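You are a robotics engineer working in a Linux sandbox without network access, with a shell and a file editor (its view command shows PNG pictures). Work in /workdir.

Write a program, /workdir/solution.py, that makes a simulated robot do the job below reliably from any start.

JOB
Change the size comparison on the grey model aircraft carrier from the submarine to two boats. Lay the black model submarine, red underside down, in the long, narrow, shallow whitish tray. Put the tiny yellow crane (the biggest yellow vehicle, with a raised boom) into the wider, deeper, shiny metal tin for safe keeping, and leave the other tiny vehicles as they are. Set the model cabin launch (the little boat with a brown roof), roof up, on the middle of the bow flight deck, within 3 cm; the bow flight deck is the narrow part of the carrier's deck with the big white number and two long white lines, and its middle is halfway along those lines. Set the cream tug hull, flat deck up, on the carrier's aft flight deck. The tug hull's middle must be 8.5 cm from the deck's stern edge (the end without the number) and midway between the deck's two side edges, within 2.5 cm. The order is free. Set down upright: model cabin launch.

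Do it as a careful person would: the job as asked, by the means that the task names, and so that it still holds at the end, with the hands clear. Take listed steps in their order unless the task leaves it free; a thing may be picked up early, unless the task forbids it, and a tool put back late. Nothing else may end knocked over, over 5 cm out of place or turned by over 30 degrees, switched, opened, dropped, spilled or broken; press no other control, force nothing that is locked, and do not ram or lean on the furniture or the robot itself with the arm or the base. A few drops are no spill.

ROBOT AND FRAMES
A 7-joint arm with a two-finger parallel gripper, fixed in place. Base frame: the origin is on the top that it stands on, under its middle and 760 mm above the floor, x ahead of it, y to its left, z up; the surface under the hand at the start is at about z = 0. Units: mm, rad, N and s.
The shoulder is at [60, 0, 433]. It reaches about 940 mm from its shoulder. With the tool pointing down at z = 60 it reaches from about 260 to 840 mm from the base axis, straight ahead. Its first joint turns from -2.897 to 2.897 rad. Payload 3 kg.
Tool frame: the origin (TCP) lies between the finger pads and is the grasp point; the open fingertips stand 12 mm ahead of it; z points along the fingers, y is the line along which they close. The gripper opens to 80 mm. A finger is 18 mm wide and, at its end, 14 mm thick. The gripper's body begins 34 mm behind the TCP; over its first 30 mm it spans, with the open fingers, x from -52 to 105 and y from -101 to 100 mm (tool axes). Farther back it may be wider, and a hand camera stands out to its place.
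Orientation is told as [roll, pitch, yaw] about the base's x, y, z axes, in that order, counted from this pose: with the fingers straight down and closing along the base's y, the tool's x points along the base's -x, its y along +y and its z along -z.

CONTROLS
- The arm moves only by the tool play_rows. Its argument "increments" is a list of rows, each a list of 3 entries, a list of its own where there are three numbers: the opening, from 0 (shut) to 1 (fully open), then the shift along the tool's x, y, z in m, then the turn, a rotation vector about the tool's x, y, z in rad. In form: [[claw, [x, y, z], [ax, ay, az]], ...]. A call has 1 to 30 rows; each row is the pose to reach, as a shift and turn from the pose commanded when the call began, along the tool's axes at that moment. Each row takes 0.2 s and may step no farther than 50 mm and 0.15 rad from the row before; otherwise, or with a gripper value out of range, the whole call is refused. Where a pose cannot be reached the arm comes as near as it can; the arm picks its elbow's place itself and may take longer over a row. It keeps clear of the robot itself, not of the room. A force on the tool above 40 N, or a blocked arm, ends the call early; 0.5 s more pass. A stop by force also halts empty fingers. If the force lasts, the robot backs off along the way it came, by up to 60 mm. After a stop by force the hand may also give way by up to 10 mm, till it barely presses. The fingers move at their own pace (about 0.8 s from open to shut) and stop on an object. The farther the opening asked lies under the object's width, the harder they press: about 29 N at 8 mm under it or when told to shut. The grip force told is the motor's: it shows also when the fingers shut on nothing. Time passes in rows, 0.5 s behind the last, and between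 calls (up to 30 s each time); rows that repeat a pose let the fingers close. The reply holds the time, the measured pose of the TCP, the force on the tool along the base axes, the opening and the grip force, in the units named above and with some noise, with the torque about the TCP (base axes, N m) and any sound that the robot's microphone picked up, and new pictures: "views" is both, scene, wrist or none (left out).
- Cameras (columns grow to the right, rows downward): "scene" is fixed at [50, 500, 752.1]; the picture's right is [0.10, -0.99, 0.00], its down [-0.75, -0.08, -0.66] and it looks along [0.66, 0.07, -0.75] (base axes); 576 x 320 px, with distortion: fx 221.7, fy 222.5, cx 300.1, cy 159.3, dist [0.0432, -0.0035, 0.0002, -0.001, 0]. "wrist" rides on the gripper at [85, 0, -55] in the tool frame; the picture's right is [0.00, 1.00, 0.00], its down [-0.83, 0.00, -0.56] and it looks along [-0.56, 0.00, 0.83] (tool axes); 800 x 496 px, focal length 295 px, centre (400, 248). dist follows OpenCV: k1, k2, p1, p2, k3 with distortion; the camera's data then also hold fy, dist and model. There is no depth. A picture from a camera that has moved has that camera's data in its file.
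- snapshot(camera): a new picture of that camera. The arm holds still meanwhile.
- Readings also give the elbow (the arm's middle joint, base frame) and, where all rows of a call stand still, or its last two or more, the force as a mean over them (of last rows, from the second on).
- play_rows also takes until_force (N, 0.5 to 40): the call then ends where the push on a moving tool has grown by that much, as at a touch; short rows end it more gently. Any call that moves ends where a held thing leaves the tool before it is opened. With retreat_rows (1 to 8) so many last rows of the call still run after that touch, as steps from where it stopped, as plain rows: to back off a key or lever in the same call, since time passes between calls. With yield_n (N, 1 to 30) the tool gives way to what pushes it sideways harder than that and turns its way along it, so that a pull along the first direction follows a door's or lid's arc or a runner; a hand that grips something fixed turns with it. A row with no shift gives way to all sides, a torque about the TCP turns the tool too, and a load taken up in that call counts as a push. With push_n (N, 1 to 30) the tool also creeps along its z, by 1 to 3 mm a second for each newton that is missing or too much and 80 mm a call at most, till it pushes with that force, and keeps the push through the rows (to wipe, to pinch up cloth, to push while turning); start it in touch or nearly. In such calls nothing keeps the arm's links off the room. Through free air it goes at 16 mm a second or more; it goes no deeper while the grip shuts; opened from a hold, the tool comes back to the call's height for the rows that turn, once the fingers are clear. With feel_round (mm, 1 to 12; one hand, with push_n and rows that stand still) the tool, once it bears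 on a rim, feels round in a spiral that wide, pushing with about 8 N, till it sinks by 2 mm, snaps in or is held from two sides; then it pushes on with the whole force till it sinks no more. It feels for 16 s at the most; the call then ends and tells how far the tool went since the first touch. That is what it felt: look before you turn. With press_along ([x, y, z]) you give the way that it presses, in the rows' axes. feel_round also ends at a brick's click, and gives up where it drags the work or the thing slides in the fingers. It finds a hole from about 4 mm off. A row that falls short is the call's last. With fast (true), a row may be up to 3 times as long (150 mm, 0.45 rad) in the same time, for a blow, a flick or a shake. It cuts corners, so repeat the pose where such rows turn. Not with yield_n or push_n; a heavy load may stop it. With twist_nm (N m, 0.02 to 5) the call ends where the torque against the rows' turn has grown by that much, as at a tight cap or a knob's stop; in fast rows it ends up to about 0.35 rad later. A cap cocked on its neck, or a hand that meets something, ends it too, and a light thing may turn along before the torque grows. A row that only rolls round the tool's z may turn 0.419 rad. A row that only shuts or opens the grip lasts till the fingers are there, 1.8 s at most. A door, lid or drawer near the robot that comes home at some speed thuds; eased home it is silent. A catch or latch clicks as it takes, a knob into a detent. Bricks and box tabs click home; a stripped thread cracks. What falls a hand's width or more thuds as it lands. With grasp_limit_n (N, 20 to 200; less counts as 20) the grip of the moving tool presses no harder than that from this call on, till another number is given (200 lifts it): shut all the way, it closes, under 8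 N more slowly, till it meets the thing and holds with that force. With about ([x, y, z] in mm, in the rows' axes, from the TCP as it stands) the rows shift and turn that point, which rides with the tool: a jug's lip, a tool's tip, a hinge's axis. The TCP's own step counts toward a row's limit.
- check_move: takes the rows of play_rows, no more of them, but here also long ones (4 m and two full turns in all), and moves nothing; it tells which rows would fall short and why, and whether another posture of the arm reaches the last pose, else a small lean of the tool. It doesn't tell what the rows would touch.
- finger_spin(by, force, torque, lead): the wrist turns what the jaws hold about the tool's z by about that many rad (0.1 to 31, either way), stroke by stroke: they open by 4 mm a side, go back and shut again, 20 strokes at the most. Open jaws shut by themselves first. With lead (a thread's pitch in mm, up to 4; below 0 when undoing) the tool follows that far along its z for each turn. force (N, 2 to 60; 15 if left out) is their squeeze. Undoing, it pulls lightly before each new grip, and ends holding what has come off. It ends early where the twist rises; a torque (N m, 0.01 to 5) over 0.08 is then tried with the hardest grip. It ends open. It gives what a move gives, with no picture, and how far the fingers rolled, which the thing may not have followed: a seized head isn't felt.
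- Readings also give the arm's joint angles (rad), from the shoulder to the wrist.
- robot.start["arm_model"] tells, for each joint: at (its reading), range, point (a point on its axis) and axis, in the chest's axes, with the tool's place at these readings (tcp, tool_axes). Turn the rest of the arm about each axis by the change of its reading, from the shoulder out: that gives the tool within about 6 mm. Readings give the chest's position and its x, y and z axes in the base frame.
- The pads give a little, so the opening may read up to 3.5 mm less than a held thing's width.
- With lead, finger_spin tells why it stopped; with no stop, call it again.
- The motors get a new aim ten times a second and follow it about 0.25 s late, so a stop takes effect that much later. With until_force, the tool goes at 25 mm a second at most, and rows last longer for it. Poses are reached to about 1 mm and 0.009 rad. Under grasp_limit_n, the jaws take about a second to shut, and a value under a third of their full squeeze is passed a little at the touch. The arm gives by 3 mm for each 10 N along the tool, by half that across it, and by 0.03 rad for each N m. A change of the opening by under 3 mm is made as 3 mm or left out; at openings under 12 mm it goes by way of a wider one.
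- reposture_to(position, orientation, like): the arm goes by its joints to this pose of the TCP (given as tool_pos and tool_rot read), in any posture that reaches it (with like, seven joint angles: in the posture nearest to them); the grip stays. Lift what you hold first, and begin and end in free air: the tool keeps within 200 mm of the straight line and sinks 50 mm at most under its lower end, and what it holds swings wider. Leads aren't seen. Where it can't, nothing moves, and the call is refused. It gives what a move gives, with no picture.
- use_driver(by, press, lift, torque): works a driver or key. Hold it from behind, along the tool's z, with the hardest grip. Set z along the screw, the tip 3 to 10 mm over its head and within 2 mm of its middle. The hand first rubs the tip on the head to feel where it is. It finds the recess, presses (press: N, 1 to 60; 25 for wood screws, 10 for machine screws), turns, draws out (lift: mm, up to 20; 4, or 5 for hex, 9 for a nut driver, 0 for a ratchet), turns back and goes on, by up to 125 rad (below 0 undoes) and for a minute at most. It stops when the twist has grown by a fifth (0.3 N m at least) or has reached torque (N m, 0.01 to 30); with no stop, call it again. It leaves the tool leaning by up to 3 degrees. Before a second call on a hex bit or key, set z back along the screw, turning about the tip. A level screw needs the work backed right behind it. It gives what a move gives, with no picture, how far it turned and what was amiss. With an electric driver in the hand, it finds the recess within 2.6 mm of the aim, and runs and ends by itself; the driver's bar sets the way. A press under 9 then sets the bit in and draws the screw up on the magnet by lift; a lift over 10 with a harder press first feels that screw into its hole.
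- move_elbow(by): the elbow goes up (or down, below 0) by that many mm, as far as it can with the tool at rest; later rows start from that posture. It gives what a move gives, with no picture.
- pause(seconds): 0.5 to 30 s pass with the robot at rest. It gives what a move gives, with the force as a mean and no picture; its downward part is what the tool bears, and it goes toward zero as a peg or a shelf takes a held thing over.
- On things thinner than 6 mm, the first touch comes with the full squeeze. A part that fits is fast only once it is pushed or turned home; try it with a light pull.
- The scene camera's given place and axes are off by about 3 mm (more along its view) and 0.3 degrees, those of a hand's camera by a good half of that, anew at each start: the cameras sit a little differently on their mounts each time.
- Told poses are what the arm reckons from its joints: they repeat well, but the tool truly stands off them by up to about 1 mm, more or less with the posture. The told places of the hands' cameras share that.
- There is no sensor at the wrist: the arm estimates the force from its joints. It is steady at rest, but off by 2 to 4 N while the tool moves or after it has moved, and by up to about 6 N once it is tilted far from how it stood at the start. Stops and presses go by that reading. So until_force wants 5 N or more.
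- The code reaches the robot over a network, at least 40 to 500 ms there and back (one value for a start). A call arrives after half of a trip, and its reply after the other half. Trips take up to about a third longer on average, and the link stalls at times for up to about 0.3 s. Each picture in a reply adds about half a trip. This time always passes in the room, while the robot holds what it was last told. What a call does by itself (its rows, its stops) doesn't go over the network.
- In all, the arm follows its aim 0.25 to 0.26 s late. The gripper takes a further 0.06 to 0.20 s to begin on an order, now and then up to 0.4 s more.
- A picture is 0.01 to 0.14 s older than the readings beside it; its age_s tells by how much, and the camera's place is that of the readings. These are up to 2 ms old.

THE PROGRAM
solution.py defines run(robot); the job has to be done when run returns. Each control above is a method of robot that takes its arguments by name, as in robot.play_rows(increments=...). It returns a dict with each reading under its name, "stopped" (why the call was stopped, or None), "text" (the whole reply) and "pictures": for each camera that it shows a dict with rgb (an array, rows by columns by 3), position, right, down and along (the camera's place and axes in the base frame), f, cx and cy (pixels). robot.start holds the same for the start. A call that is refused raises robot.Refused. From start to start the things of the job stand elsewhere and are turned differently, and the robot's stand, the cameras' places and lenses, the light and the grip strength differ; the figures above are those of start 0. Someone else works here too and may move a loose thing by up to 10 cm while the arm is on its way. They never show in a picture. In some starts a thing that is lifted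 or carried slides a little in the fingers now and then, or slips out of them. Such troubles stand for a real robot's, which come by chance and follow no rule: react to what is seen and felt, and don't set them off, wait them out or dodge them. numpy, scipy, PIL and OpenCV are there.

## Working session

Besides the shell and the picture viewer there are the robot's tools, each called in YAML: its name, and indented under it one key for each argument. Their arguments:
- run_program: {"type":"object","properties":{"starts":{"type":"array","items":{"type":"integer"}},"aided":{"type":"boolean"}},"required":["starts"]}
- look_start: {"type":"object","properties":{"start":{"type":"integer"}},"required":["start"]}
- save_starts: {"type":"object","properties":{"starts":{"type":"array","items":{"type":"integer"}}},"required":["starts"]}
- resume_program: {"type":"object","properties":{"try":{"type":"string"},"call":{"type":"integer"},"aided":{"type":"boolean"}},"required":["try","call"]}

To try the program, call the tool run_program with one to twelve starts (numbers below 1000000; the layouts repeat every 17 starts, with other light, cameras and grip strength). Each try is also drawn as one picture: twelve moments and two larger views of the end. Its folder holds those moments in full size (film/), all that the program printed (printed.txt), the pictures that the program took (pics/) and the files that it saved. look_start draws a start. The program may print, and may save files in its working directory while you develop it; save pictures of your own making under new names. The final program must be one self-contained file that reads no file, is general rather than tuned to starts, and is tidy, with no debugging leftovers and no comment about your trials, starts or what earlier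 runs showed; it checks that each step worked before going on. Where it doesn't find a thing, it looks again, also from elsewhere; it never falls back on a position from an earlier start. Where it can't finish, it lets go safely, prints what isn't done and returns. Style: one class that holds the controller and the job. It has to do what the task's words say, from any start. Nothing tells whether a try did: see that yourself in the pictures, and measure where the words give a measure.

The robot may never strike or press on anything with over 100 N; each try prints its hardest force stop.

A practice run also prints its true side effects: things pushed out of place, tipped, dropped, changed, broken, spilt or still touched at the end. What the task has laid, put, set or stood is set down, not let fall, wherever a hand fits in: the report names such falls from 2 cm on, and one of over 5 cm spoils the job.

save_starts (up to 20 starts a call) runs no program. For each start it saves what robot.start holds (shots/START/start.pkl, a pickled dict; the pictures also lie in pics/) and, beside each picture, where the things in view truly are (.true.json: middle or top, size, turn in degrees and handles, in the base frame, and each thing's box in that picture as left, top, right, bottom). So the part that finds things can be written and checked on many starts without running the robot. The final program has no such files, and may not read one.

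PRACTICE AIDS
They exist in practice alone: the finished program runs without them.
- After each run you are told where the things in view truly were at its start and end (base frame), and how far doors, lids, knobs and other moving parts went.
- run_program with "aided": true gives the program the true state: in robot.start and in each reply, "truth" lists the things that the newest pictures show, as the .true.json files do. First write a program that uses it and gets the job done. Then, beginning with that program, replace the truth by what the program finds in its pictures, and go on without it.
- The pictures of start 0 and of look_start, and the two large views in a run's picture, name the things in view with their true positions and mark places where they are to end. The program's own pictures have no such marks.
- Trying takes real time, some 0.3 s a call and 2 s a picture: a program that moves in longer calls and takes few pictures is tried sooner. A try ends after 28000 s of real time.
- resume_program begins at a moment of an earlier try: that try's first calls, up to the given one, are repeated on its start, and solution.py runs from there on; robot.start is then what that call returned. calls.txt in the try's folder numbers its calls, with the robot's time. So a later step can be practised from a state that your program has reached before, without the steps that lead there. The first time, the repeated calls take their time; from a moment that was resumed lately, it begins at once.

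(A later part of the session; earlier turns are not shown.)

View /tmp/a.png

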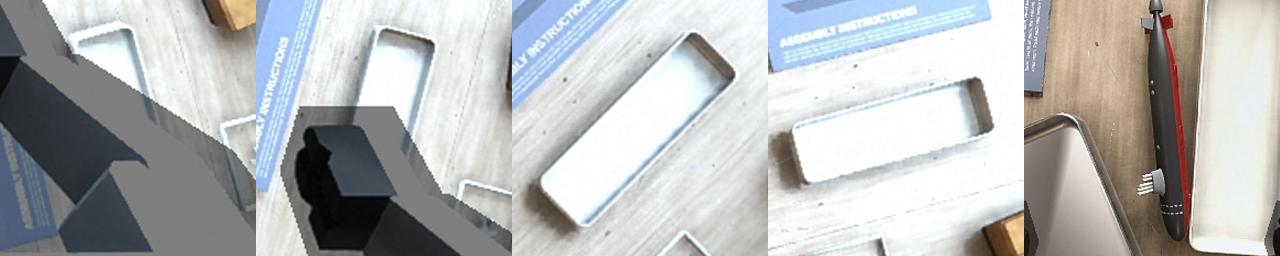

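```bash
cd /workdir/dev; wc -l final.py; sed -n 1,380p final.py
```

```text
1087 final.py
"""Changes the size comparison on a model aircraft carrier.

The submarine goes into the tray, the crane into the tin, the launch onto the bow deck and the tug hull onto the aft
deck. All things are found in the wrist camera's pictures, by models of their outlines and colours.

Units are mm, rad and N. A thing's place is [x, y, z of its underside, heading]; the carrier's z is that of its deck.
A tool pose is [x, y, z, roll, pitch, heading].
"""
from collections import namedtuple
from types import SimpleNamespace

import cv2
import numpy as np
from numpy.linalg import norm
from scipy.ndimage import maximum_filter
from scipy.spatial.transform import Rotation


def wrap(angle):
    return (angle + np.pi) % (2 * np.pi) - np.pi


def turn_z(angle):
    c, s = np.cos(angle), np.sin(angle)
    return np.array([[c, -s, 0], [s, c, 0], [0, 0, 1.0]])


def placed(place, points):
    """Points given in a thing's own frame, in the base frame."""
    return np.asarray(points, float) @ turn_z(place[3]).T + place[:3]


def within(place, point):
    """A point of the base frame, in a thing's own frame."""
    return (point[:3] - place[:3]) @ turn_z(place[3])


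def attitude(pose):
    """The tool's axes, as columns."""
    return Rotation.from_euler('xyz', pose[3:]).as_matrix() * [-1, 1, -1]


def box(x0, x1, y0, y1, z0, z1):
    return np.array([[x, y, z] for x in (x0, x1) for y in (y0, y1) for z in (z0, z1)], float)


def skin(boxes, step):
    """Points all over the faces of boxes."""
    points = []
    for b in boxes:
        ticks = [np.linspace(lo, hi, int(np.ceil((hi - lo) / step)) + 1) for lo, hi in zip(b[0::2], b[1::2])]
        grid = np.stack(np.meshgrid(*ticks), -1).reshape(-1, 3)
        points.append(grid[((grid == b[0::2]) | (grid == b[1::2])).any(1)])
    return np.vstack(points)


def rim(half_length, half_width, radius, z):
    return np.array([[sx * (half_length - radius + radius * np.cos(a)), sy * (half_width - radius + radius * np.sin(a)), z]
                     for sx in (1, -1) for sy in (1, -1) for a in np.radians([0, 30, 60, 90])])


def stripe(x0, y0, x1, y1, width):
    side = np.array([y0 - y1, x1 - x0, 0]) / np.hypot(x1 - x0, y1 - y0) * width / 2
    return np.array([end + sign * side for end in ([x0, y0, 0], [x1, y1, 0]) for sign in (1, -1)])


TARGETS = {'submarine': 'tray', 'crane': 'tin', 'launch': 'carrier', 'tug': 'carrier'}
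UP = np.array([0, 0, 1.0, 0, 0, 0])

# The hand, in tool axes.
HAND = skin([(-21, 21, -101, 101, -60, -34), (-32, 32, -104, 104, -100, -60), (-53, -20, -17, 17, -78, -41),
             (68, 107, -15, 15, -80, -40), (30, 85, -7, 7, -105, -60), (-50, 50, -50, 50, -250, -100)], 6)
FINGER = skin([(-9, 9, 0, 14, -8, 12), (-10, 10, 4, 20, -20, -8), (-11, 11, 4, 27, -34, -20)], 3)
FINGER_SHADES = [box(-9, 10, -1, 16, -8, 13), np.vstack([box(-9, 10, 8, 17, -7, -6), box(-11, 12, 3, 29, -40, -22)])]
FINGER_SEAMS = [np.linspace((9, 49.45, 10), (9, 49.7, -4), 14), np.linspace((7, 48, -5.7), (-7, 48, -5.7), 14)]
FINGERTIP = 12.0
CAMERA_AT = np.array([85.0, 0.0, -55.0])
CAMERA_AXES = np.array([[0.0, 1.0, 0.0], [-0.827, 0.0, -0.562], [-0.562, 0.0, 0.827]])
CAMERA_PLUMB = 0.597  # the tool's pitch at which the camera looks straight down

# The things, each in its own frame with x toward the bow.
DECK_Z, FLOOR_Z, CLUTTER_Z = 82.0, 4.0, 32.0  # flight deck; inside of tray and tin; odds and ends on the bench
DECK = np.float32([(x, y, 0) for x, y in [
    (-279, 30), (-276, -28), (-250, -36), (-240, -43), (-200, -52), (-157, -54), (-155, -77), (103, -85), (148, -49),
    (285, -37), (285, -5), (267, -1), (120, 18), (106, 60), (58, 62), (18, 52), (-208, 52), (-213, 35), (-243, 30)]])
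DECK_LINES = [(102, 5.4, 229, 3.3, 3.8), (104, -41, 245, -30.1, 3.8), (-253, -12.2, -125, -13, 3.2),
              (-125, -13, 104, 28.9, 3.4), (-242, -18.7, -125, -21.7, 3.2), (-125, -21.3, 107, 23.5, 3.4),
              (-268, 0, -126, 1.3, 3), (-126, 1.3, 100, 46, 3), (-118, 21, 55, 49.4, 3.2),
              (-122, 26.6, -50, 38.3, 3.2), (-98, 48, -45, 44.3, 3), (-277.5, 30, -275, -27, 3)]
DECK_PATCHES = np.array([(-124, -31), (-143, 32)])  # yellow paint, not vehicles
DECK_GOALS = {'launch': np.array([173.0, -16.0, 0]),  # halfway along the two bow lines
              'tug': np.array([-276.0 + 85, -1.0, 0])}  # 85 mm from the stern edge, midway between the sides
HULL_RADIUS = 8.8
HULL = np.array([[x, r * np.cos(a), HULL_RADIUS + r * np.sin(a)] for a in np.arange(24) * np.pi / 12 for x, r in [
    (-68, 1), (-59, 3.2), (-49, 6), (-41, 7.8), (-32, 8.8), (55, 8.8), (63, 7.5), (70, 4.8), (75, 0.5)]])
TUG_EDGE = np.array([[x, side * y, z] for side in (1, -1) for x, y, z in [
    (-51, 5, 14), (-46, 9, 14), (-40, 13.5, 14), (-32, 16.8, 14), (-22, 18, 14), (20, 18, 14), (30, 16.8, 15),
    (40, 12.3, 17), (47, 6, 19), (50.5, 0, 20),
    (-50, 5, 0), (-45, 9.5, 0), (-38, 13, 0), (-22, 16, 0), (20, 16, 0), (35, 10, 0), (44, 1, 0)]])

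# Room that things take up: boxes as (x from, x to, y from, y to, top).
SOLIDS = {
    'stand': [(-240, 143, -135, 222, 100)],
    'carrier': [(-275, 305, -125, 100, -52), (-283, 287, -88, 66, 0), (-110, 62, 60, 90, 0), (-94, -49, -68, -37, 38),
                (-94, -54, -60, -38, 52), (-100, -37, -55, -49, 56), (-84, -50, -55, -49, 72), (-74, -61, -57, -47, 88),
                (-70, -64, -70, -34, 80), (116, 128, -82, -71, 35), (-196, -184, -54, -43, 17)],
    'vehicle': [(-5, 14, -5, 5, 13)],
    'submarine': [(-75, 75, -9, 9, 18), (-64, -55, -12, 12, 22), (30, 49, -4, 4, 34)],
    'crane': [(-9, 10, -4, 4, 21)],
    'launch': [(-31, 31, -10, 10, 12), (-12, 12, -8, 8, 22), (-7, 7, -2, 2, 31)],
    'tug': [(-50, 50, -18, 18, 20)],
    'tray': [(-90, 90, -28, 28, 14)],
    'tin': [(-65, 65, -45, 45, 28)],
}

# Tints are weights of the logarithms of red, green and blue.
TINTS = {'bright': (1 / 3, 1 / 3, 1 / 3), 'dark': (0, -0.5, -0.5), 'blue': (-1, 0, 1), 'brown': (1, -1, 0),
         'red': (1, -1.5, 0.5), 'yellow': (0.3, 0.7, -1)}
OUTLINES = {
    'deck': [('blue', DECK)],
    'carrier': [('bright', stripe(*line)) for line in DECK_LINES],
    'tray': [('bright', rim(90, 28, 7, 14))],
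    'tin': [('dark', rim(64, 44, 9, 28))],
    'tug': [('bright', TUG_EDGE)],
    'launch': [('brown', box(-12, 12, -7.5, 7.5, 22, 22))],
    'submarine': [('dark', HULL), ('red', box(-63, -56, -12, 12, HULL_RADIUS, HULL_RADIUS))],
}
PAINT = {
    'submarine': [('dark', HULL[HULL[:, 2] > HULL_RADIUS - 0.01]), ('red', HULL[HULL[:, 2] < HULL_RADIUS + 0.01]),
                  ('red', box(-62, -57, 4, 11, 8.3, 9.3)), ('red', box(-62, -57, -11, -4, 8.3, 9.3)),
                  ('dark', box(30, 43, -1.8, 1.8, 17.6, 25)), ('bright', box(30.5, 41, -0.8, 0.8, 25, 34))],
    'crane': [('yellow', box(-7, 7, -3, 3, 1, 5)), ('yellow', box(-9.5, -3, -2.4, 2.4, 4, 9)),
              ('yellow', box(1, 6, -2, 2, 5, 13)),
              ('yellow', np.vstack([box(3.5, 7, -1.6, 1.6, 13, 13), box(7.5, 9.5, -1.4, 1.4, 20, 20)]))],
}

# How to look for a thing: from how far, with what grain of the search, and the least scores that count as
# having found it anew and as having seen it again where it was.
Sight = namedtuple('Sight', 'distance grain found seen')
SIGHTS = {'carrier': Sight(300, 7, 0.6, 0.6), 'tray': Sight(240, 2, 0.6, 0.55), 'tin': Sight(240, 2, 0.59, 0.55),
          'submarine': Sight(210, 2, 0.4, 0.36), 'crane': Sight(190, 0.7, 0.62, 0.36),
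          'launch': Sight(220, 1.8, 0.66, 0.45), 'tug': Sight(230, 2.5, 0.66, 0.48)}
WORTH_A_LOOK = 0.6  # from this share of the latter score on, a place is looked at more closely

# Guesses to start a fit from, as (along, across, turn): for a thing seen before, and more for one sought anew.
SIDEWAYS, BOTH_WAYS = [(0, 0, 0), (0, 4, 0), (0, -4, 0)], [(0, 0, 0), (0, 0, np.pi)]
NUDGES = {'carrier': SIDEWAYS, 'tray': SIDEWAYS, 'tin': SIDEWAYS + [(4, 0, 0), (-4, 0, 0)],
          'submarine': [(0, 0, 0)], 'crane': BOTH_WAYS, 'launch': [(0, 0, 0)], 'tug': BOTH_WAYS}
WIDER_NUDGES = {
    'carrier': [(0, side, turn) for side in (-8, -3, 3, 8) for turn in (-0.02, 0, 0.02)],
    'submarine': [(0, 60 * turn, turn) for turn in (-0.1, -0.05, 0.05, 0.1)] + [
        (along, side, flip) for along, side in ((-12, 0), (12, 0), (0, -5), (0, 5)) for flip in (0, np.pi)],
    'crane': [(0, 0, turn) for turn in np.radians([60, 120, 240, 300])],
}

# Ways to take a thing: where along it, turned by how much, the fingertips' height, the opening, and how unwelcome.
Grip = namedtuple('Grip', 'along turn tip opening cost')
GRIPS = {
    'submarine': [Grip(along, 0, 4.5, opening, cost + extra) for opening, extra in ((34, 0), (26, 14))
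                  for along, cost in ((6, 0), (-16, 6), (18, 6), (-26, 16), (-36, 30))],
    'crane': [Grip(-1, turn, tip, 19 * abs(np.sin(turn)) + 7 * abs(np.cos(turn)) + slack,
                   4 * abs(turn) + 18 * abs(np.sin(2 * turn)) + extra)
              for turn in np.radians(np.arange(-75, 91, 15))
              for tip, slack, extra in ((2.5, 16, 0), (2.5, 7, 14), (8, 7, 40))],
    'launch': [Grip(0, 0, 2.5, 36, 0), Grip(0, 0, 2.5, 29, 8), Grip(-10, 0, 2.5, 29, 16), Grip(10, 0, 2.5, 29, 16),
               Grip(0, np.pi / 2, 15.5, 34, 60)],
    'tug': [Grip(along, 0, 2.5, opening, cost + extra) for opening, extra in ((54, 0), (45, 10))
            for along, cost in ((0, 0), (-14, 6), (12, 6))],
}
WIDTHS = {'submarine': (13, 21), 'crane': (2, 23), 'launch': (14, 26), 'tug': (30, 39)}
ASKEW, ON_ITS_SIDE = np.radians([12, 70])  # the submarine's roll: to put right in the tray; to put right before
PITCHES = np.radians([0, 10, -10, 18, -18, 25, -25, 30, 35, 40, 45, 50])


class CarrierJob:
    """Controls the arm and does the job. RuntimeError tells of a step to try anew, LookupError of a thing not found."""

    def __init__(self, robot):
        self.robot = robot
        self.state = robot.start
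        model, chest = robot.start['arm_model'], np.array(robot.start['chest position'])
        self.joints_at, self.joint_range = np.array(model['at']), np.array(model['range'])
        self.joint_points, self.joint_axes = np.array(model['point']) + chest, np.array(model['axis'])
        self.tool_at = np.array(model['tcp']) + chest
        self.tool_axes = Rotation.from_matrix(np.array(model['tool_axes']).T).as_matrix()
        self.centre = self.joint_points[1, :2]
        self.opening = 80.0
        self.camera_offset = np.zeros(3)
        self.overview = []
        self.view = None
        self.places = {'stand': np.zeros(4)}
        self.vehicles = []
        self.submarine_roll = 0.0
        self.load = None
        self.blocked_grips = set()
        self.missed = set()
        self.staged = set()

    # ------------------------------------------------------------------------------------------ the arm's reach

    def azimuth(self, point):
        return np.arctan2(point[1] - self.centre[1], point[0] - self.centre[0])

    def pose(self, point, roll, pitch, heading):
        """A tool pose with its heading counted within the wrist's range, so that turns go the possible way round."""
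        middle = self.azimuth(point) + np.pi / 4
        return np.r_[point[:3], roll, pitch, middle + wrap(heading - middle)]

    def here(self):
        return self.pose(self.state['tool_pos'], *self.state['tool_rot'])

    def forward(self, joints):
        """The tool's position and axes, and the joints' points and axes, at these joint angles."""
        turn, shift, points, axes = np.eye(3), np.zeros(3), [], []
        turns = Rotation.from_rotvec(self.joint_axes * (joints - self.joints_at)[:, None]).as_matrix()
        for point, axis, own in zip(self.joint_points, self.joint_axes, turns):
            points.append(turn @ point + shift)
            axes.append(turn @ axis)
            shift, turn = shift + turn @ (point - own @ point), turn @ own
        return turn @ self.tool_at + shift, turn @ self.tool_axes, np.array(points), np.array(axes)

    def posture(self, pose, swivel=0.0):
        """Joint angles that reach a pose with the elbow up, or None."""
        azimuth, wanted, moving = self.azimuth(pose), attitude(pose), [0, 1, 3, 4, 5, 6]
        joints = np.array([azimuth - 0.6 * swivel, 0.6, swivel, 1.8, 0, 0.7, azimuth - pose[5]])
        for _ in range(25):
            tool, turn, points, axes = self.forward(joints)
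            error = np.r_[pose[:3] - tool, 300 * Rotation.from_matrix(wanted @ turn.T).as_rotvec()]
            if norm(error) < 1:
                return joints
            slope = np.vstack([np.cross(axes, tool - points).T, 300 * axes.T])[:, moving]
            step = np.linalg.solve(slope.T @ slope + 60 * np.eye(6), slope.T @ error)
            joints[moving] += step * min(1, 0.4 / np.abs(step).max())
        return None

    def strain(self, pose):
        """A cost that grows as a pose brings the joints near their limits; infinite where it is out of reach."""
        least = np.inf
        for swivel in (0.0, 0.7, -0.7):
            joints = self.posture(pose, swivel)
            if joints is not None:
                room = np.minimum(joints - self.joint_range[:, 0], self.joint_range[:, 1] - joints)
                room[3:5] = min(room[3] + 0.15, joints[3] - 0.72), 1.5 - abs(joints[4])
                if room.min() > 0:
                    least = min(least, 150 * np.sum(np.maximum(0.3 - room, 0) ** 1.5) + 6 * abs(swivel))
            if least < 8 or (joints is None and norm(pose[:2] - self.centre) > 600):
                break
        return least

    # ------------------------------------------------------------------------------------------ the room

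    def relief(self, margin, without=(), ground=0.0):
        """A height map of the known things, each grown by a margin, in cells of 2 mm."""
        things = [(name, place) for name, place in self.places.items() if name not in without]
        things += [('vehicle', place) for place in self.vehicles]
        solids = [(place[2] + solid[4], place, solid) for name, place in things for solid in SOLIDS[name]]
        relief = np.full((1100, 1100), ground, np.float32)
        for top, place, (x0, x1, y0, y1, _) in sorted(solids, key=lambda solid: solid[0]):
            corners = placed(place, box(x0 - margin, x1 + margin, y0 - margin, y1 + margin, 0, 0)[[0, 2, 6, 4]])
            cv2.fillConvexPoly(relief, np.int32(np.round((corners[:, :2] + 1100) * 8)), float(max(top, ground)), shift=4)
        return relief

    @staticmethod
    def heights(relief, points):
        cells = np.clip(np.round((points[:, :2] + 1100) / 2).astype(int), 0, 1099)
        return relief[cells[:, 1], cells[:, 0]]

    def clearance(self, relief, pose, points):
        """How far the tool may sink from a pose until one of these points of it meets the relief."""
        points = points @ attitude(pose).T + pose[:3]
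        return np.min(points[:, 2] - self.heights(relief, points))

    @staticmethod
    def fingers(opening):
        one = FINGER + [0, opening / 2, 0]
        return np.vstack([one, one * [1, -1, 1]])

    def covers(self, name, point):
        """Whether a point lies over the base of a known thing."""
        if name not in self.places:
            return False
        x, y, _ = within(self.places[name], point)
        x0, x1, y0, y1, _ = SOLIDS[name][0]
        return x0 < x < x1 and y0 < y < y1

    def support(self, point):
        """The height of the deck, the bench or a floor at a point; not a number on the carrier's plinth."""
        if self.covers('carrier', point):
            on_deck = cv2.pointPolygonTest(DECK[:, :2].copy(), within(self.places['carrier'], point)[:2].tolist(), True)
            return DECK_Z if on_deck > -3 else np.nan
        return FLOOR_Z if self.covers('tray', point) or self.covers('tin', point) else 0.0

    def sweep(self, corners):
        """Close poses from corner to corner, in arcs round the arm's base."""
        polar = np.array([np.r_[self.azimuth(pose), norm(pose[:2] - self.centre), pose[2:]] for pose in corners])
        legs = np.diff(corners, axis=0)
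        along = np.r_[0, np.cumsum(np.maximum(norm(legs[:, :2], axis=1) / 10, norm(legs[:, 3:], axis=1) / 0.06) + 1e-6)]
        at = np.linspace(0, along[-1], int(along[-1]) + 2)
        path = np.stack([np.interp(at, along, column) for column in polar.T], 1)
        path[:, :2] = self.centre + path[:, 1:2] * np.c_[np.cos(path[:, 0]), np.sin(path[:, 0])]
        return path

    def drawn_in(self, pose, lean):
        """A pose moved to the arm's easy reach, with a share of its lean."""
        out = pose[:2] - self.centre
        return np.r_[self.centre + out * np.clip(norm(out), 470, 600) / norm(out), pose[2], pose[3:5] * lean, pose[5]]

    def route(self, start, end, load):
        """A way between two poses that is easy on the joints and keeps just clear above all things."""
        relief = self.relief(12, [load.name] if load else [], CLUTTER_Z)
        fingers = self.fingers(max(self.opening, self.state['gripper_width'], 36))
        points = np.vstack([HAND, fingers] + (load.parts if load else []))
        ways = []
        for extra, lean in ((0, None), (4, 1), (10, 0)):
            between = [] if lean is None else [self.drawn_in(start, lean), self.drawn_in(end, lean)]
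            path = self.sweep([start] + between + [end])
            z = path[:, 2]
            z += [max((12 if load else 25) - self.clearance(relief, pose, points), 0) for pose in path]
            i = 0
            while i < len(z) - 1:  # stretch the heights taut over their peaks
                j = i + 1 + np.argmax((z[i + 1:] - z[i]) / np.arange(1, len(z) - i))
                z[i:j + 1] = np.linspace(z[i], z[j], j - i + 1)
                i = j
            ways.append((extra + max([min(self.strain(pose), 100) for pose in path[3:-2:4]], default=0), path))
            if ways[-1][0] < 10:
                break
        return [start, *min(ways, key=lambda way: way[0])[1], end]

    # ------------------------------------------------------------------------------------------ motion

    @staticmethod
    def paced(corners, step):
        """One pose for each row along the corners, with a half step at both ends."""
        legs = np.diff(corners, axis=0)
        along = np.r_[0, np.cumsum(np.maximum(norm(legs[:, :3], axis=1) / step, norm(legs[:, 3:], axis=1) / 0.105) + 1e-9)]
        count = int(np.ceil(along[-1]))
        at = np.r_[np.arange(count) + 0.5, count] * along[-1] / count
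        return list(np.stack([np.interp(at, along, column) for column in np.transpose(corners)], 1))

    def rows(self, poses):
        now = self.here()
        axes, rows, turn = attitude(now), [], np.zeros(3)
        for pose in poses:
            short_way = Rotation.from_matrix(axes.T @ attitude(pose)).as_rotvec()
            long_way = short_way * (1 - 2 * np.pi / max(norm(short_way), 1e-6))
            turn = long_way if norm(long_way - turn) < norm(short_way - turn) - 1 else short_way
            rows.append([self.opening / 80, ((pose[:3] - now[:3]) @ axes / 1000).tolist(), turn.tolist()])
        return rows

    def in_reach(self, poses):
        some = np.unique(np.linspace(0, len(poses) - 1, 30).round().astype(int))
        return 'every row is in reach' in self.robot.check_move(increments=self.rows([poses[i] for i in some]))['text']

    def arrived(self, pose):
        off = self.here() - pose
        return norm(off[:3]) < 8 and np.abs(wrap(off[3:])).max() < 0.06

    def play(self, poses, **options):
        """Goes through the poses; tells whether it came to the last one without a stop."""
        for first in range(0, len(poses), 26):
            part = poses[first:first + 26]
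            self.state = self.robot.play_rows(increments=self.rows(part), **options)
            if self.load and not self.holds():
                name, self.load = self.load.name, None
                self.places[name] = np.r_[self.here()[:2], np.nan_to_num(self.support(self.here())), self.places[name][3]]
                raise RuntimeError('it slipped out of the fingers')
            if self.state['stopped'] or not self.arrived(part[-1]):
                return False
        return True

    def holds(self):
        return WIDTHS[self.load.name][0] / 2 < self.state['gripper_width'] and 'left the tool' not in str(self.state['stopped'])

    def shift(self, pose, step, **options):
        return self.play(self.paced([self.here(), pose], step), **options)

    def lower(self, pose, step):
        """Goes down to a pose until it touches something; gives the height left over."""
        for _ in range(2):  # the arm's own estimate of the force can feign a touch, but hardly twice
            if self.shift(pose, step, until_force=6.5) or self.here()[2] - pose[2] < 1.5:
```

```bash
cd /workdir/dev; sed -n 380,740p final.py
```

```text
            if self.shift(pose, step, until_force=6.5) or self.here()[2] - pose[2] < 1.5:
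                break
        return self.here()[2] - pose[2]

    def rise(self, height):
        return self.shift(self.here() + height * UP, 12)

    def travel(self, pose):
        if self.play(self.paced(self.route(self.here(), pose, self.load), 30 if self.load else 42)):
            return
        if not self.state['stopped'] and not self.load:
            self.unwind(pose)
        if not self.arrived(pose):
            raise RuntimeError('the arm did not get there')

    def unwind(self, pose):
        """Comes to a pose by way of a change of posture, made high above all things."""
        self.rise(max(330 - self.here()[2], 0))
        above = pose + max(330 - pose[2], 0) * UP
        joints = self.posture(above)
        if joints is not None and self.here()[2] > 280:
            self.state = self.robot.reposture_to(position=above[:3].tolist(), orientation=wrap(above[3:]).tolist(),
                                                 like=joints.tolist())
            self.play(self.paced(self.route(self.here(), pose, None), 42))

    def set_opening(self, opening, **options):
        self.opening = min(opening, 80.0)
        self.state = self.robot.play_rows(increments=[[self.opening / 80, [0, 0, 0], [0, 0, 0]]] * 2, **options)

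    # ------------------------------------------------------------------------------------------ pictures

    def snapshot(self):
        """A new view from the wrist camera: log colours, the camera's place, and the pixels that the hand leaves free."""
        picture = self.robot.snapshot(camera='wrist')['pictures']['wrist']
        axes = np.array([picture['right'], picture['down'], picture['along']], float)
        view = SimpleNamespace(log=cv2.GaussianBlur(np.log(np.float32(picture['rgb']) + 25), (0, 0), 0.7),
                               eye=np.array(picture['position']) + axes.T @ CAMERA_AXES @ self.camera_offset,
                               axes=axes, f=picture['f'], middle=np.array([picture['cx'], picture['cy']]) - 0.5)
        free = np.zeros(view.log.shape[:2], np.uint8)
        free[2:-22, 2:-2] = 1
        shades = [(shade + [0, self.state['gripper_width'] / 2, 0]) * [1, side, 1]
                  for shade in FINGER_SHADES for side in (1, -1)]
        for shade in shades + (self.load.parts if self.load else []):
            pixels = self.project(self.from_tool(view, self.camera_offset), shade)
            cv2.fillConvexPoly(free, cv2.convexHull(np.int32(pixels.round())), 0)
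        view.free = cv2.erode(free, np.ones((5, 5), np.uint8))
        self.view = view
        return view

    @staticmethod
    def from_tool(view, offset):
        """The same view in the tool's frame."""
        return SimpleNamespace(**{**vars(view), 'eye': CAMERA_AT + offset, 'axes': CAMERA_AXES})

    @staticmethod
    def project(view, points):
        rays = (points - view.eye) @ view.axes.T
        return rays[..., :2] / np.maximum(rays[..., 2:], 1.0) * view.f + view.middle

    @staticmethod
    def sample(image, pixels):
        values = cv2.remap(image, np.float32(pixels).reshape(-1, *pixels.shape[-2:]), None, cv2.INTER_LINEAR)
        return values.reshape(pixels.shape[:-1] + image.shape[2:])

    def rectified(self, view, low, shape, grain, z):
        """The view's log colours and free pixels as seen from straight above, on the level z."""
        ys, xs = np.mgrid[:shape[0], :shape[1]] * grain
        pixels = np.float32(self.project(view, np.stack([xs + low[0], ys + low[1], np.full(shape, z)], -1)))
        log = cv2.GaussianBlur(view.log, (0, 0), max(0.5 * grain * view.f / max(view.eye[2] - z, 50), 0.3))
        free = cv2.remap(view.free, pixels, None, cv2.INTER_NEAREST)
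        return cv2.remap(log, pixels, None, cv2.INTER_LINEAR), cv2.erode(free, np.ones((3, 3), np.uint8))

    def edges_near(self, view, pixels, normals, tints, reach):
        """How far along each normal the likeliest edge of that tint lies, and its strength from 0 to 1."""
        steps = np.arange(-reach - 1, reach + 1.01, 0.5)
        profile = self.sample(view.log, pixels[:, None] + steps[:, None] * normals[:, None])
        drop = np.einsum('nsc,nc->ns', profile[:, :-2] - profile[:, 2:], tints)
        peak = (drop[:, 1:-1] >= drop[:, :-2]) & (drop[:, 1:-1] >= drop[:, 2:])
        merit = peak * np.sqrt(np.maximum(drop[:, 1:-1], 0)) * np.exp(-0.5 * (steps[2:-2] / reach) ** 2)
        best = merit.argmax(1) + 1
        before, top, after = (drop[np.arange(len(best)), best + k] for k in (-1, 0, 1))
        between = np.clip(0.5 * (before - after) / np.minimum(before - 2 * top + after, -1e-6), -0.5, 0.5)
        return steps[best + 1] + 0.5 * between, (merit.max(1) > 0) * top ** 2 / (top ** 2 + 0.025 ** 2)

    @staticmethod
    def robust_step(slope, gaps, strength, reach):
        """The change of the unknowns that closes most of the gaps to the edges."""
        step = np.zeros(slope.shape[1])
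        for scale in (1, 0.6, 0.35, 0.3):
            weight = strength / (1 + ((gaps - slope @ step) / (scale * reach)) ** 2) ** 2
            step = np.linalg.solve(slope.T @ (slope * weight[:, None]) + 0.02 * np.eye(len(step)), slope.T @ (weight * gaps))
        return step

    def camera_offset_in(self, views):
        """How far the camera sits off its told place, from the seams of the fully open fingers."""
        view = SimpleNamespace(**{**vars(views[0]), 'log': np.mean([view.log for view in views], 0)})
        points = np.vstack([seam * [1, side, 1] for seam in FINGER_SEAMS for side in (1, -1)])
        told = self.from_tool(view, 0)
        pixels = self.project(told, points)
        runs = (pixels[13::14] - pixels[::14]) * [[1], [-1], [1], [-1]]
        normals = np.repeat(runs[:, ::-1] * [1, -1] / norm(runs, axis=1)[:, None], 14, 0)
        offsets = np.mgrid[-8:8.1:0.5, -5:5.1:0.5, -9:9.1:0.5].reshape(3, -1).T
        pixels = self.project(told, points - offsets[:, None])
        pad, metal = (self.sample(view.log.mean(2), pixels + side * normals) for side in (-2, 2))
        offset = offsets[np.tanh((metal - pad) / 0.6).reshape(-1, 4, 14).mean(2).min(1).argmax()]
        for reach in (3, 2):
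            pixels = self.project(told, points - offset)
            gaps, strength = self.edges_near(view, pixels, normals, np.tile(TINTS['dark'], (len(points), 1)), reach)
            slope = np.stack([((self.project(told, points - offset - nudge) - pixels) * normals).sum(1) * 10
                              for nudge in 0.1 * np.eye(3)], 1)
            offset = offset + self.robust_step(slope, gaps, strength, reach)
        return offset

    # ------------------------------------------------------------------------------------------ models in pictures

    def outline(self, parts, place, view, gap):
        """Points along the parts' outlines in a view, with their outward normals in pixels and their tints."""
        found = []
        for tint, corners in parts:
            pixels = np.float32(self.project(view, placed(place, corners)))
            order = np.arange(len(DECK)) if corners is DECK else cv2.convexHull(pixels, returnPoints=False)[:, 0]
            if cv2.contourArea(pixels[order], oriented=True) < 0:
                order = order[::-1]
            order = np.r_[order, order[0]]
            runs = np.diff(pixels[order], axis=0)
            lengths = norm(runs, axis=1) + 1e-6
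            along = np.r_[0, np.cumsum(lengths)]
            count = int(np.clip(along[-1] / gap, 12, 400))
            at = (np.arange(count) + 0.5) * along[-1] / count
            side = np.searchsorted(along, at) - 1
            points = np.stack([np.interp(at, along, column) for column in corners[order].T], 1)
            found.append(np.c_[points, runs[side, ::-1] * [1, -1] / lengths[side, None], np.tile(TINTS[tint], (count, 1))])
        return np.split(np.vstack(found), [3, 5], axis=1)

    def fit_outline(self, parts, place, view, reaches):
        """Moves an outline onto the edges in a view; gives its place and the share of it that lies on edges."""
        nudges = np.array([[1, 0, 0, 0], [0, 1, 0, 0], [0, 0, 0, 0.02]])
        for reach in reaches:
            points, normals, tints = self.outline(parts, place, view, 3)
            zoom = np.clip(200 / norm(placed(place, points) - view.eye, axis=1, keepdims=True), 1, 3)
            pixels = self.project(view, placed(place, points))
            slope = np.stack([((self.project(view, placed(place + 0.1 * nudge, points)) - pixels) * normals).sum(1)
                              for nudge in nudges], 1) * 10 / zoom
            gaps, strength = self.edges_near(view, pixels, normals * zoom, tints, reach)
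            seen = self.sample(view.free, pixels)
            step = self.robust_step(slope, gaps, strength * seen, reach)
            place = place + step @ nudges
        on_edge = strength * seen * np.exp(-0.5 * ((gaps - slope @ step) / 0.8) ** 2)
        return place, on_edge.sum() / max(seen.sum(), min(0.6 * len(seen), 150))

    def template(self, name):
        """Points of a thing, the evidence wanted at each as a complex number, and how often that turns in one turn."""
        if name == 'submarine':
            body, planes = skin([(-40, 70, -5, 5, 9, 9)], 4), box(-61, -58, -7, 7, 9, 9)
            return np.vstack([body, planes]), np.repeat([0.6 / len(body), 0.4j / len(planes)], [len(body), len(planes)]), 0
        above = SimpleNamespace(eye=np.array([0, 0, 1e5]), axes=np.diag([1, 1, -1]), f=1e5 / SIGHTS[name].grain, middle=0)
        points, normals, _ = self.outline(OUTLINES['deck' if name == 'carrier' else name], np.zeros(4), above, 1)
        spin = 2 if name in ('tray', 'tin') else 1
        return points, (normals @ [1, 1j]) ** spin / len(points), spin

    @staticmethod
    def evidence(name, log):
        """What each pixel tells for a template: darkness and redness for the submarine, else the edges' direction."""
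        if name == 'submarine':
            contrast = log - cv2.medianBlur(np.uint8(log * 44), 31) / np.float32(44)
            red = cv2.dilate(contrast @ np.float32(TINTS['red']), np.ones((3, 3)))
            return np.tanh(contrast @ np.float32(TINTS['dark']) / 0.4) + 1j * np.tanh(red / 0.3)
        dy, dx = np.gradient(cv2.GaussianBlur(log, (0, 0), 0.7), axis=(0, 1))
        if name in ('tray', 'tin'):  # squaring doubles the angle, so that the side of an edge doesn't count
            edges = np.mean((dx + 1j * dy) ** 2, 2)
            return edges / (np.abs(edges) + 0.04 ** 2)
        edges = -(dx + 1j * dy) @ np.float32(TINTS[OUTLINES['deck' if name == 'carrier' else name][0][0]])
        return edges / np.hypot(np.abs(edges), 0.04)

    def rough_places(self, name, views, low, high, z):
        """Places on the level z where the views bear out a thing's template, as (score, place) with the best first."""
        grain, (points, wanted, spin) = SIGHTS[name].grain, self.template(name)
        shape = tuple(np.ceil((high - low) / grain).astype(int)[::-1])
        field, seen = np.zeros(shape, np.complex64), np.zeros(shape, np.float32)
        for view in views:
            log, free = self.rectified(view, low, shape, grain, z + np.median(points[:, 2]))
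            field += free * self.evidence(name, log)
            seen += free
        field /= np.maximum(seen, 1)
        radius = int(norm(points[:, :2], axis=1).max() / grain) + 2
        span = np.pi if name in ('tray', 'tin', 'launch') else 2 * np.pi
        best, headings = np.zeros(shape, np.float32), np.zeros(shape)
        for heading in np.linspace(0, span, int(span * radius / 2) + 4, endpoint=False):
            cells = np.round(points @ turn_z(heading).T / grain).astype(int) + radius
            kernel = np.zeros((2 * radius + 1,) * 2, np.complex64)
            np.add.at(kernel, (cells[:, 1], cells[:, 0]), wanted * np.exp(1j * spin * heading))
            score = sum(cv2.filter2D(part(field).copy(), -1, part(kernel).copy(), borderType=cv2.BORDER_CONSTANT)
                        for part in (np.real, np.imag))
            headings[score > best] = heading
            best = np.maximum(best, score)
        ys, xs = np.nonzero((best == maximum_filter(best, 7)) & (best > 0.25))
        return [(best[y, x], np.array([low[0] + x * grain, low[1] + y * grain, z, headings[y, x]]))
                for y, x in sorted(zip(ys, xs), key=lambda cell: -best[cell])]

    def yellow_spots(self, view, low, high, z):
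        """Places of small yellow things on the level z."""
        grain = SIGHTS['crane'].grain
        log, free = self.rectified(view, low, tuple(((high - low) / grain).astype(int)[::-1]), grain, z + 6)
        yellow, brown = log @ np.float32(TINTS['yellow']), log @ np.float32(TINTS['brown'])
        mask = cv2.morphologyEx(np.uint8((yellow > 0.4) & (brown < 0.3 * yellow) & (free > 0)), cv2.MORPH_OPEN, np.ones((5, 5)))
        _, _, stats, middles = cv2.connectedComponentsWithStats(mask)
        return [np.r_[low + middle * grain, z, 0] for middle, area in zip(middles[1:], stats[1:, 4] * grain ** 2)
                if 15 < area < 600]

    def paint_match(self, name, place, view):
        """A function of place and roll: the area in mm2 where the thing's colours match the view, net, and its share."""
        half = 75 if name == 'submarine' else 20
        corners = self.project(view, placed(place, box(-half, half, -26, 26, 0, 34)))
        low = np.floor(corners.min(0))
        size = np.int32(2 * np.clip(corners.max(0) - low, 4, 500)).tolist()
        log, free = (cv2.warpAffine(image, np.c_[2 * np.eye(2), -2 * low], size) for image in (view.log, view.free))
        if not free.any():
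            return lambda *_: (0.0, 0.0)
        if name == 'crane':
            yellow = log @ np.float32(TINTS['yellow'])
            usual, most = np.percentile(yellow[free > 0], (50, 99))
            enough = np.clip(0.33 * (most - usual), 0.22, 0.45)  # glare makes all yellow paler
            fits, least = {'yellow': np.tanh(2.2 * (yellow - usual - enough) / enough)}, [80]
        else:
            axis = placed(place, np.linspace((-30, 0, HULL_RADIUS), (25, 0, HULL_RADIUS), 20))
            hull = np.median(self.sample(view.log, self.project(view, axis)), 0)
            red = log @ np.float32(TINTS['red'])
            red = np.tanh((red - np.median(red[free > 0]) - 0.15) / 0.07)
            dark = np.tanh(((log - hull) @ np.float32(TINTS['dark']) + 0.45) / 0.15)
            fits, least = {'red': red, 'dark': np.minimum(dark, -red), 'bright': np.minimum(-dark, 0.5)}, [20, 300]
        layers = np.stack([0 * free, *fits.values()]) * free
        pixel_area = (norm(view.eye - place[:3]) / view.f / 2) ** 2
        pivot = np.array([0, 0, HULL_RADIUS])

        def match(at, roll=0.0):
            turn = Rotation.from_euler('x', roll).as_matrix()
            parts = [(tint, placed(at, (points - pivot) @ turn.T + pivot)) for tint, points in PAINT[name]]
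            label = np.zeros(free.shape, np.uint8)
            for tint, points in sorted(parts, key=lambda part: -norm(part[1].mean(0) - view.eye)):
                hull_pixels = cv2.convexHull(np.int32(np.round((self.project(view, points) - low) * 32)))
                cv2.fillConvexPoly(label, hull_pixels, 1 + list(fits).index(tint), shift=4)
            ys, xs = np.nonzero(label)
            net, seen = (np.bincount(label[ys, xs], values, 3)[1:] * pixel_area
                         for values in (layers[label[ys, xs], ys, xs], free[ys, xs]))
            return net.sum(), np.mean(net[:len(least)] / np.maximum(seen[:len(least)], least))
        return match

    def fit_crane(self, place, view):
        """Shifts and turns the crane's model until it covers the most yellow."""
        match = self.paint_match('crane', place, view)
        best = match(place)
        for size in (1, 0.5, 0.25):
            for _ in range(8):
                tries = [place + sign * size * step for step in np.diag([2, 2, 0, 0.3])[[0, 1, 3]] for sign in (1, -1)]
                result, nearby = max(((match(at), at) for at in tries), key=lambda found: found[0])
                if result <= best:
                    break
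                best, place = result, nearby
        return place, best[1]

    def measure_roll(self, place, view, step):
        """The submarine's roll, from its sail and its red parts, and how well its colours match at that roll."""
        match = self.paint_match('submarine', place, view)
        (_, share), roll = max((match(place, roll), roll) for roll in np.radians(np.arange(-120, 121, step)))
        return roll, share

    def refine(self, name, place, view):
        """The best place for a thing near a guess, and its score from 0 to 1."""
        if name == 'crane':
            return self.fit_crane(place, view)
        place, score = self.fit_outline(OUTLINES[name], place, view, (6, 4, 3, 2, 2))
        if name == 'submarine':
            score *= np.clip(self.measure_roll(place, view, 20)[1] / 0.7, 0, 1)
        return place, score

    def best_fit(self, name, place, view, nudges):
        """The best fit from several nearby guesses, since lines and shadows lie close beside the true edges."""
        guesses = [np.r_[placed(place, [along, side, 0]), place[3] + turn] for along, side, turn in nudges]
        return max((self.refine(name, guess, view) for guess in guesses), key=lambda fit: fit[1])

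    def search(self, name, views, middle, half):
        """Places round a middle where a thing may be, as (score, place) with the best first."""
        size = np.abs(SOLIDS[name][0][:2]).max()
        low, high = middle[:2] - half - size, middle[:2] + half + size
        rough = []
        for z in {'carrier': [DECK_Z], 'tray': [0.0], 'tin': [0.0]}.get(name, [0.0, DECK_Z]):
            if name == 'crane':
                peaks = [(0, spot) for view in views for spot in self.yellow_spots(view, low, high, z)]
            else:
                peaks = self.rough_places(name, views, low, high, z)
            peaks = [(score, place) for score, place in peaks if 150 < norm(place[:2] - self.centre) < 920]
            if name in TARGETS:
                peaks = [(score, np.r_[place[:2], self.support(place), place[3]]) for score, place in peaks
                         if abs(self.support(place) - z) <= FLOOR_Z]
            elif name != 'carrier':
                peaks = [(score, place) for score, place in peaks if not self.covers('carrier', place)]
            rough += peaks[:{'crane': 30, 'submarine': 3, 'carrier': 2}.get(name, 5)]
        found = []
        for rough_score, guess in rough:
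            axis = placed(guess, np.linspace((-size, 0, 0), (size, 0, 0), 9))
            showing = [view for view in views if self.sample(view.free, self.project(view, axis)).mean() > 0.5]
            fits = []
            for view in sorted(showing, key=lambda view: norm(view.eye - guess[:3]))[:2]:
                start = self.fit_outline(OUTLINES['deck'], guess, view, (10, 6, 3, 2))[0] if name == 'carrier' else guess
                fits.append(self.best_fit(name, start, view, NUDGES[name] + WIDER_NUDGES.get(name, [])))
            place, score = max(fits, key=lambda fit: fit[1], default=(guess, 0))
            found.append((score if name in ('crane', 'submarine', 'carrier') else (score + rough_score) / 2, place))
        return sorted(found, key=lambda match: -match[0])

    # ------------------------------------------------------------------------------------------ finding things

    def view_pose(self, point, distance, heading, pitch):
        """The pose that has a point in the middle of the picture, or else beside the load."""
        ray = ([0.35, -0.3, 1] if self.load else [0, 0, 1]) @ CAMERA_AXES
        return self.pose(point[:3] - attitude([0, 0, 0, 0, pitch, heading]) @ (CAMERA_AT + distance * ray), 0, pitch, heading)

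    def go_and_look(self, pose):
        if not self.load:
            self.opening = 80.0
        self.travel(pose)
        if not self.load and self.state['gripper_width'] < 79:
            self.set_opening(80.0)
        return self.snapshot()

    def look_at(self, name, point, from_elsewhere):
        """A view of a place from as straight above as the arm allows, the carrier lying across the picture."""
        relief, now, options = self.relief(15, ground=CLUTTER_Z), self.here(), []
        points = np.vstack([HAND, self.fingers(80)] + (self.load.parts if self.load else []))
        for turn in np.radians([-45, 0, 45, 90, 135, 180]):
            for pitch in (CAMERA_PLUMB, 0.4, 0.2, 0, -0.2):
                pose = self.view_pose(point, SIGHTS[name].distance, self.azimuth(point) + turn, pitch)
                pose[2] += max(25 - self.clearance(relief, pose, points), 0)
                swing = abs(pose[5] - now[5])
                cost = self.strain(pose) + 40 * (CAMERA_PLUMB - pitch) + 4 * swing + 60 * (from_elsewhere and swing < 0.7)
                options.append((cost + 30 * (name == 'carrier') * abs(np.cos(pose[5] - point[3])), pose))
        cost, pose = min(options, key=lambda option: option[0])
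        if cost == np.inf:
            pose = self.view_pose(self.drawn_in(np.r_[point[:3], 0, 0, 0], 0), 400, self.azimuth(point), 0.2)
        return self.go_and_look(pose)

    def look_round(self, azimuths, turn):
        """Takes views of the whole bench from high above."""
        self.overview = []
        for azimuth in np.radians(azimuths):
            below = np.r_[self.centre + 540 * np.array([np.cos(azimuth), np.sin(azimuth)]), 0]
            self.overview.append(self.go_and_look(self.view_pose(below, 470, azimuth + turn, CAMERA_PLUMB)))

    def dullness(self, place):
        """How much darker a tray's floor at this place looks than the whitest things in the overview."""
        floor, gaps = placed(place, skin([(-80, 80, -20, 20, FLOOR_Z, FLOOR_Z)], 5)), []
        for view in self.overview:
            pixels, blue = self.project(view, floor), view.log[..., 2].copy()
            if self.sample(view.free, pixels).mean() > 0.7:
                gaps.append(np.percentile(blue, 99) - np.percentile(self.sample(blue, pixels), 85))
        return np.clip(np.median(gaps or [0.3]), 0, 0.3)

    def search_overview(self, name):
        found = self.search(name, self.overview, np.array([480.0, 0]), np.array([400, 850]))
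        if name == 'tray':
            found.sort(key=lambda match: self.dullness(match[1]) - match[0])
        return [place for score, place in found if score >= WORTH_A_LOOK * SIGHTS[name].seen]
```

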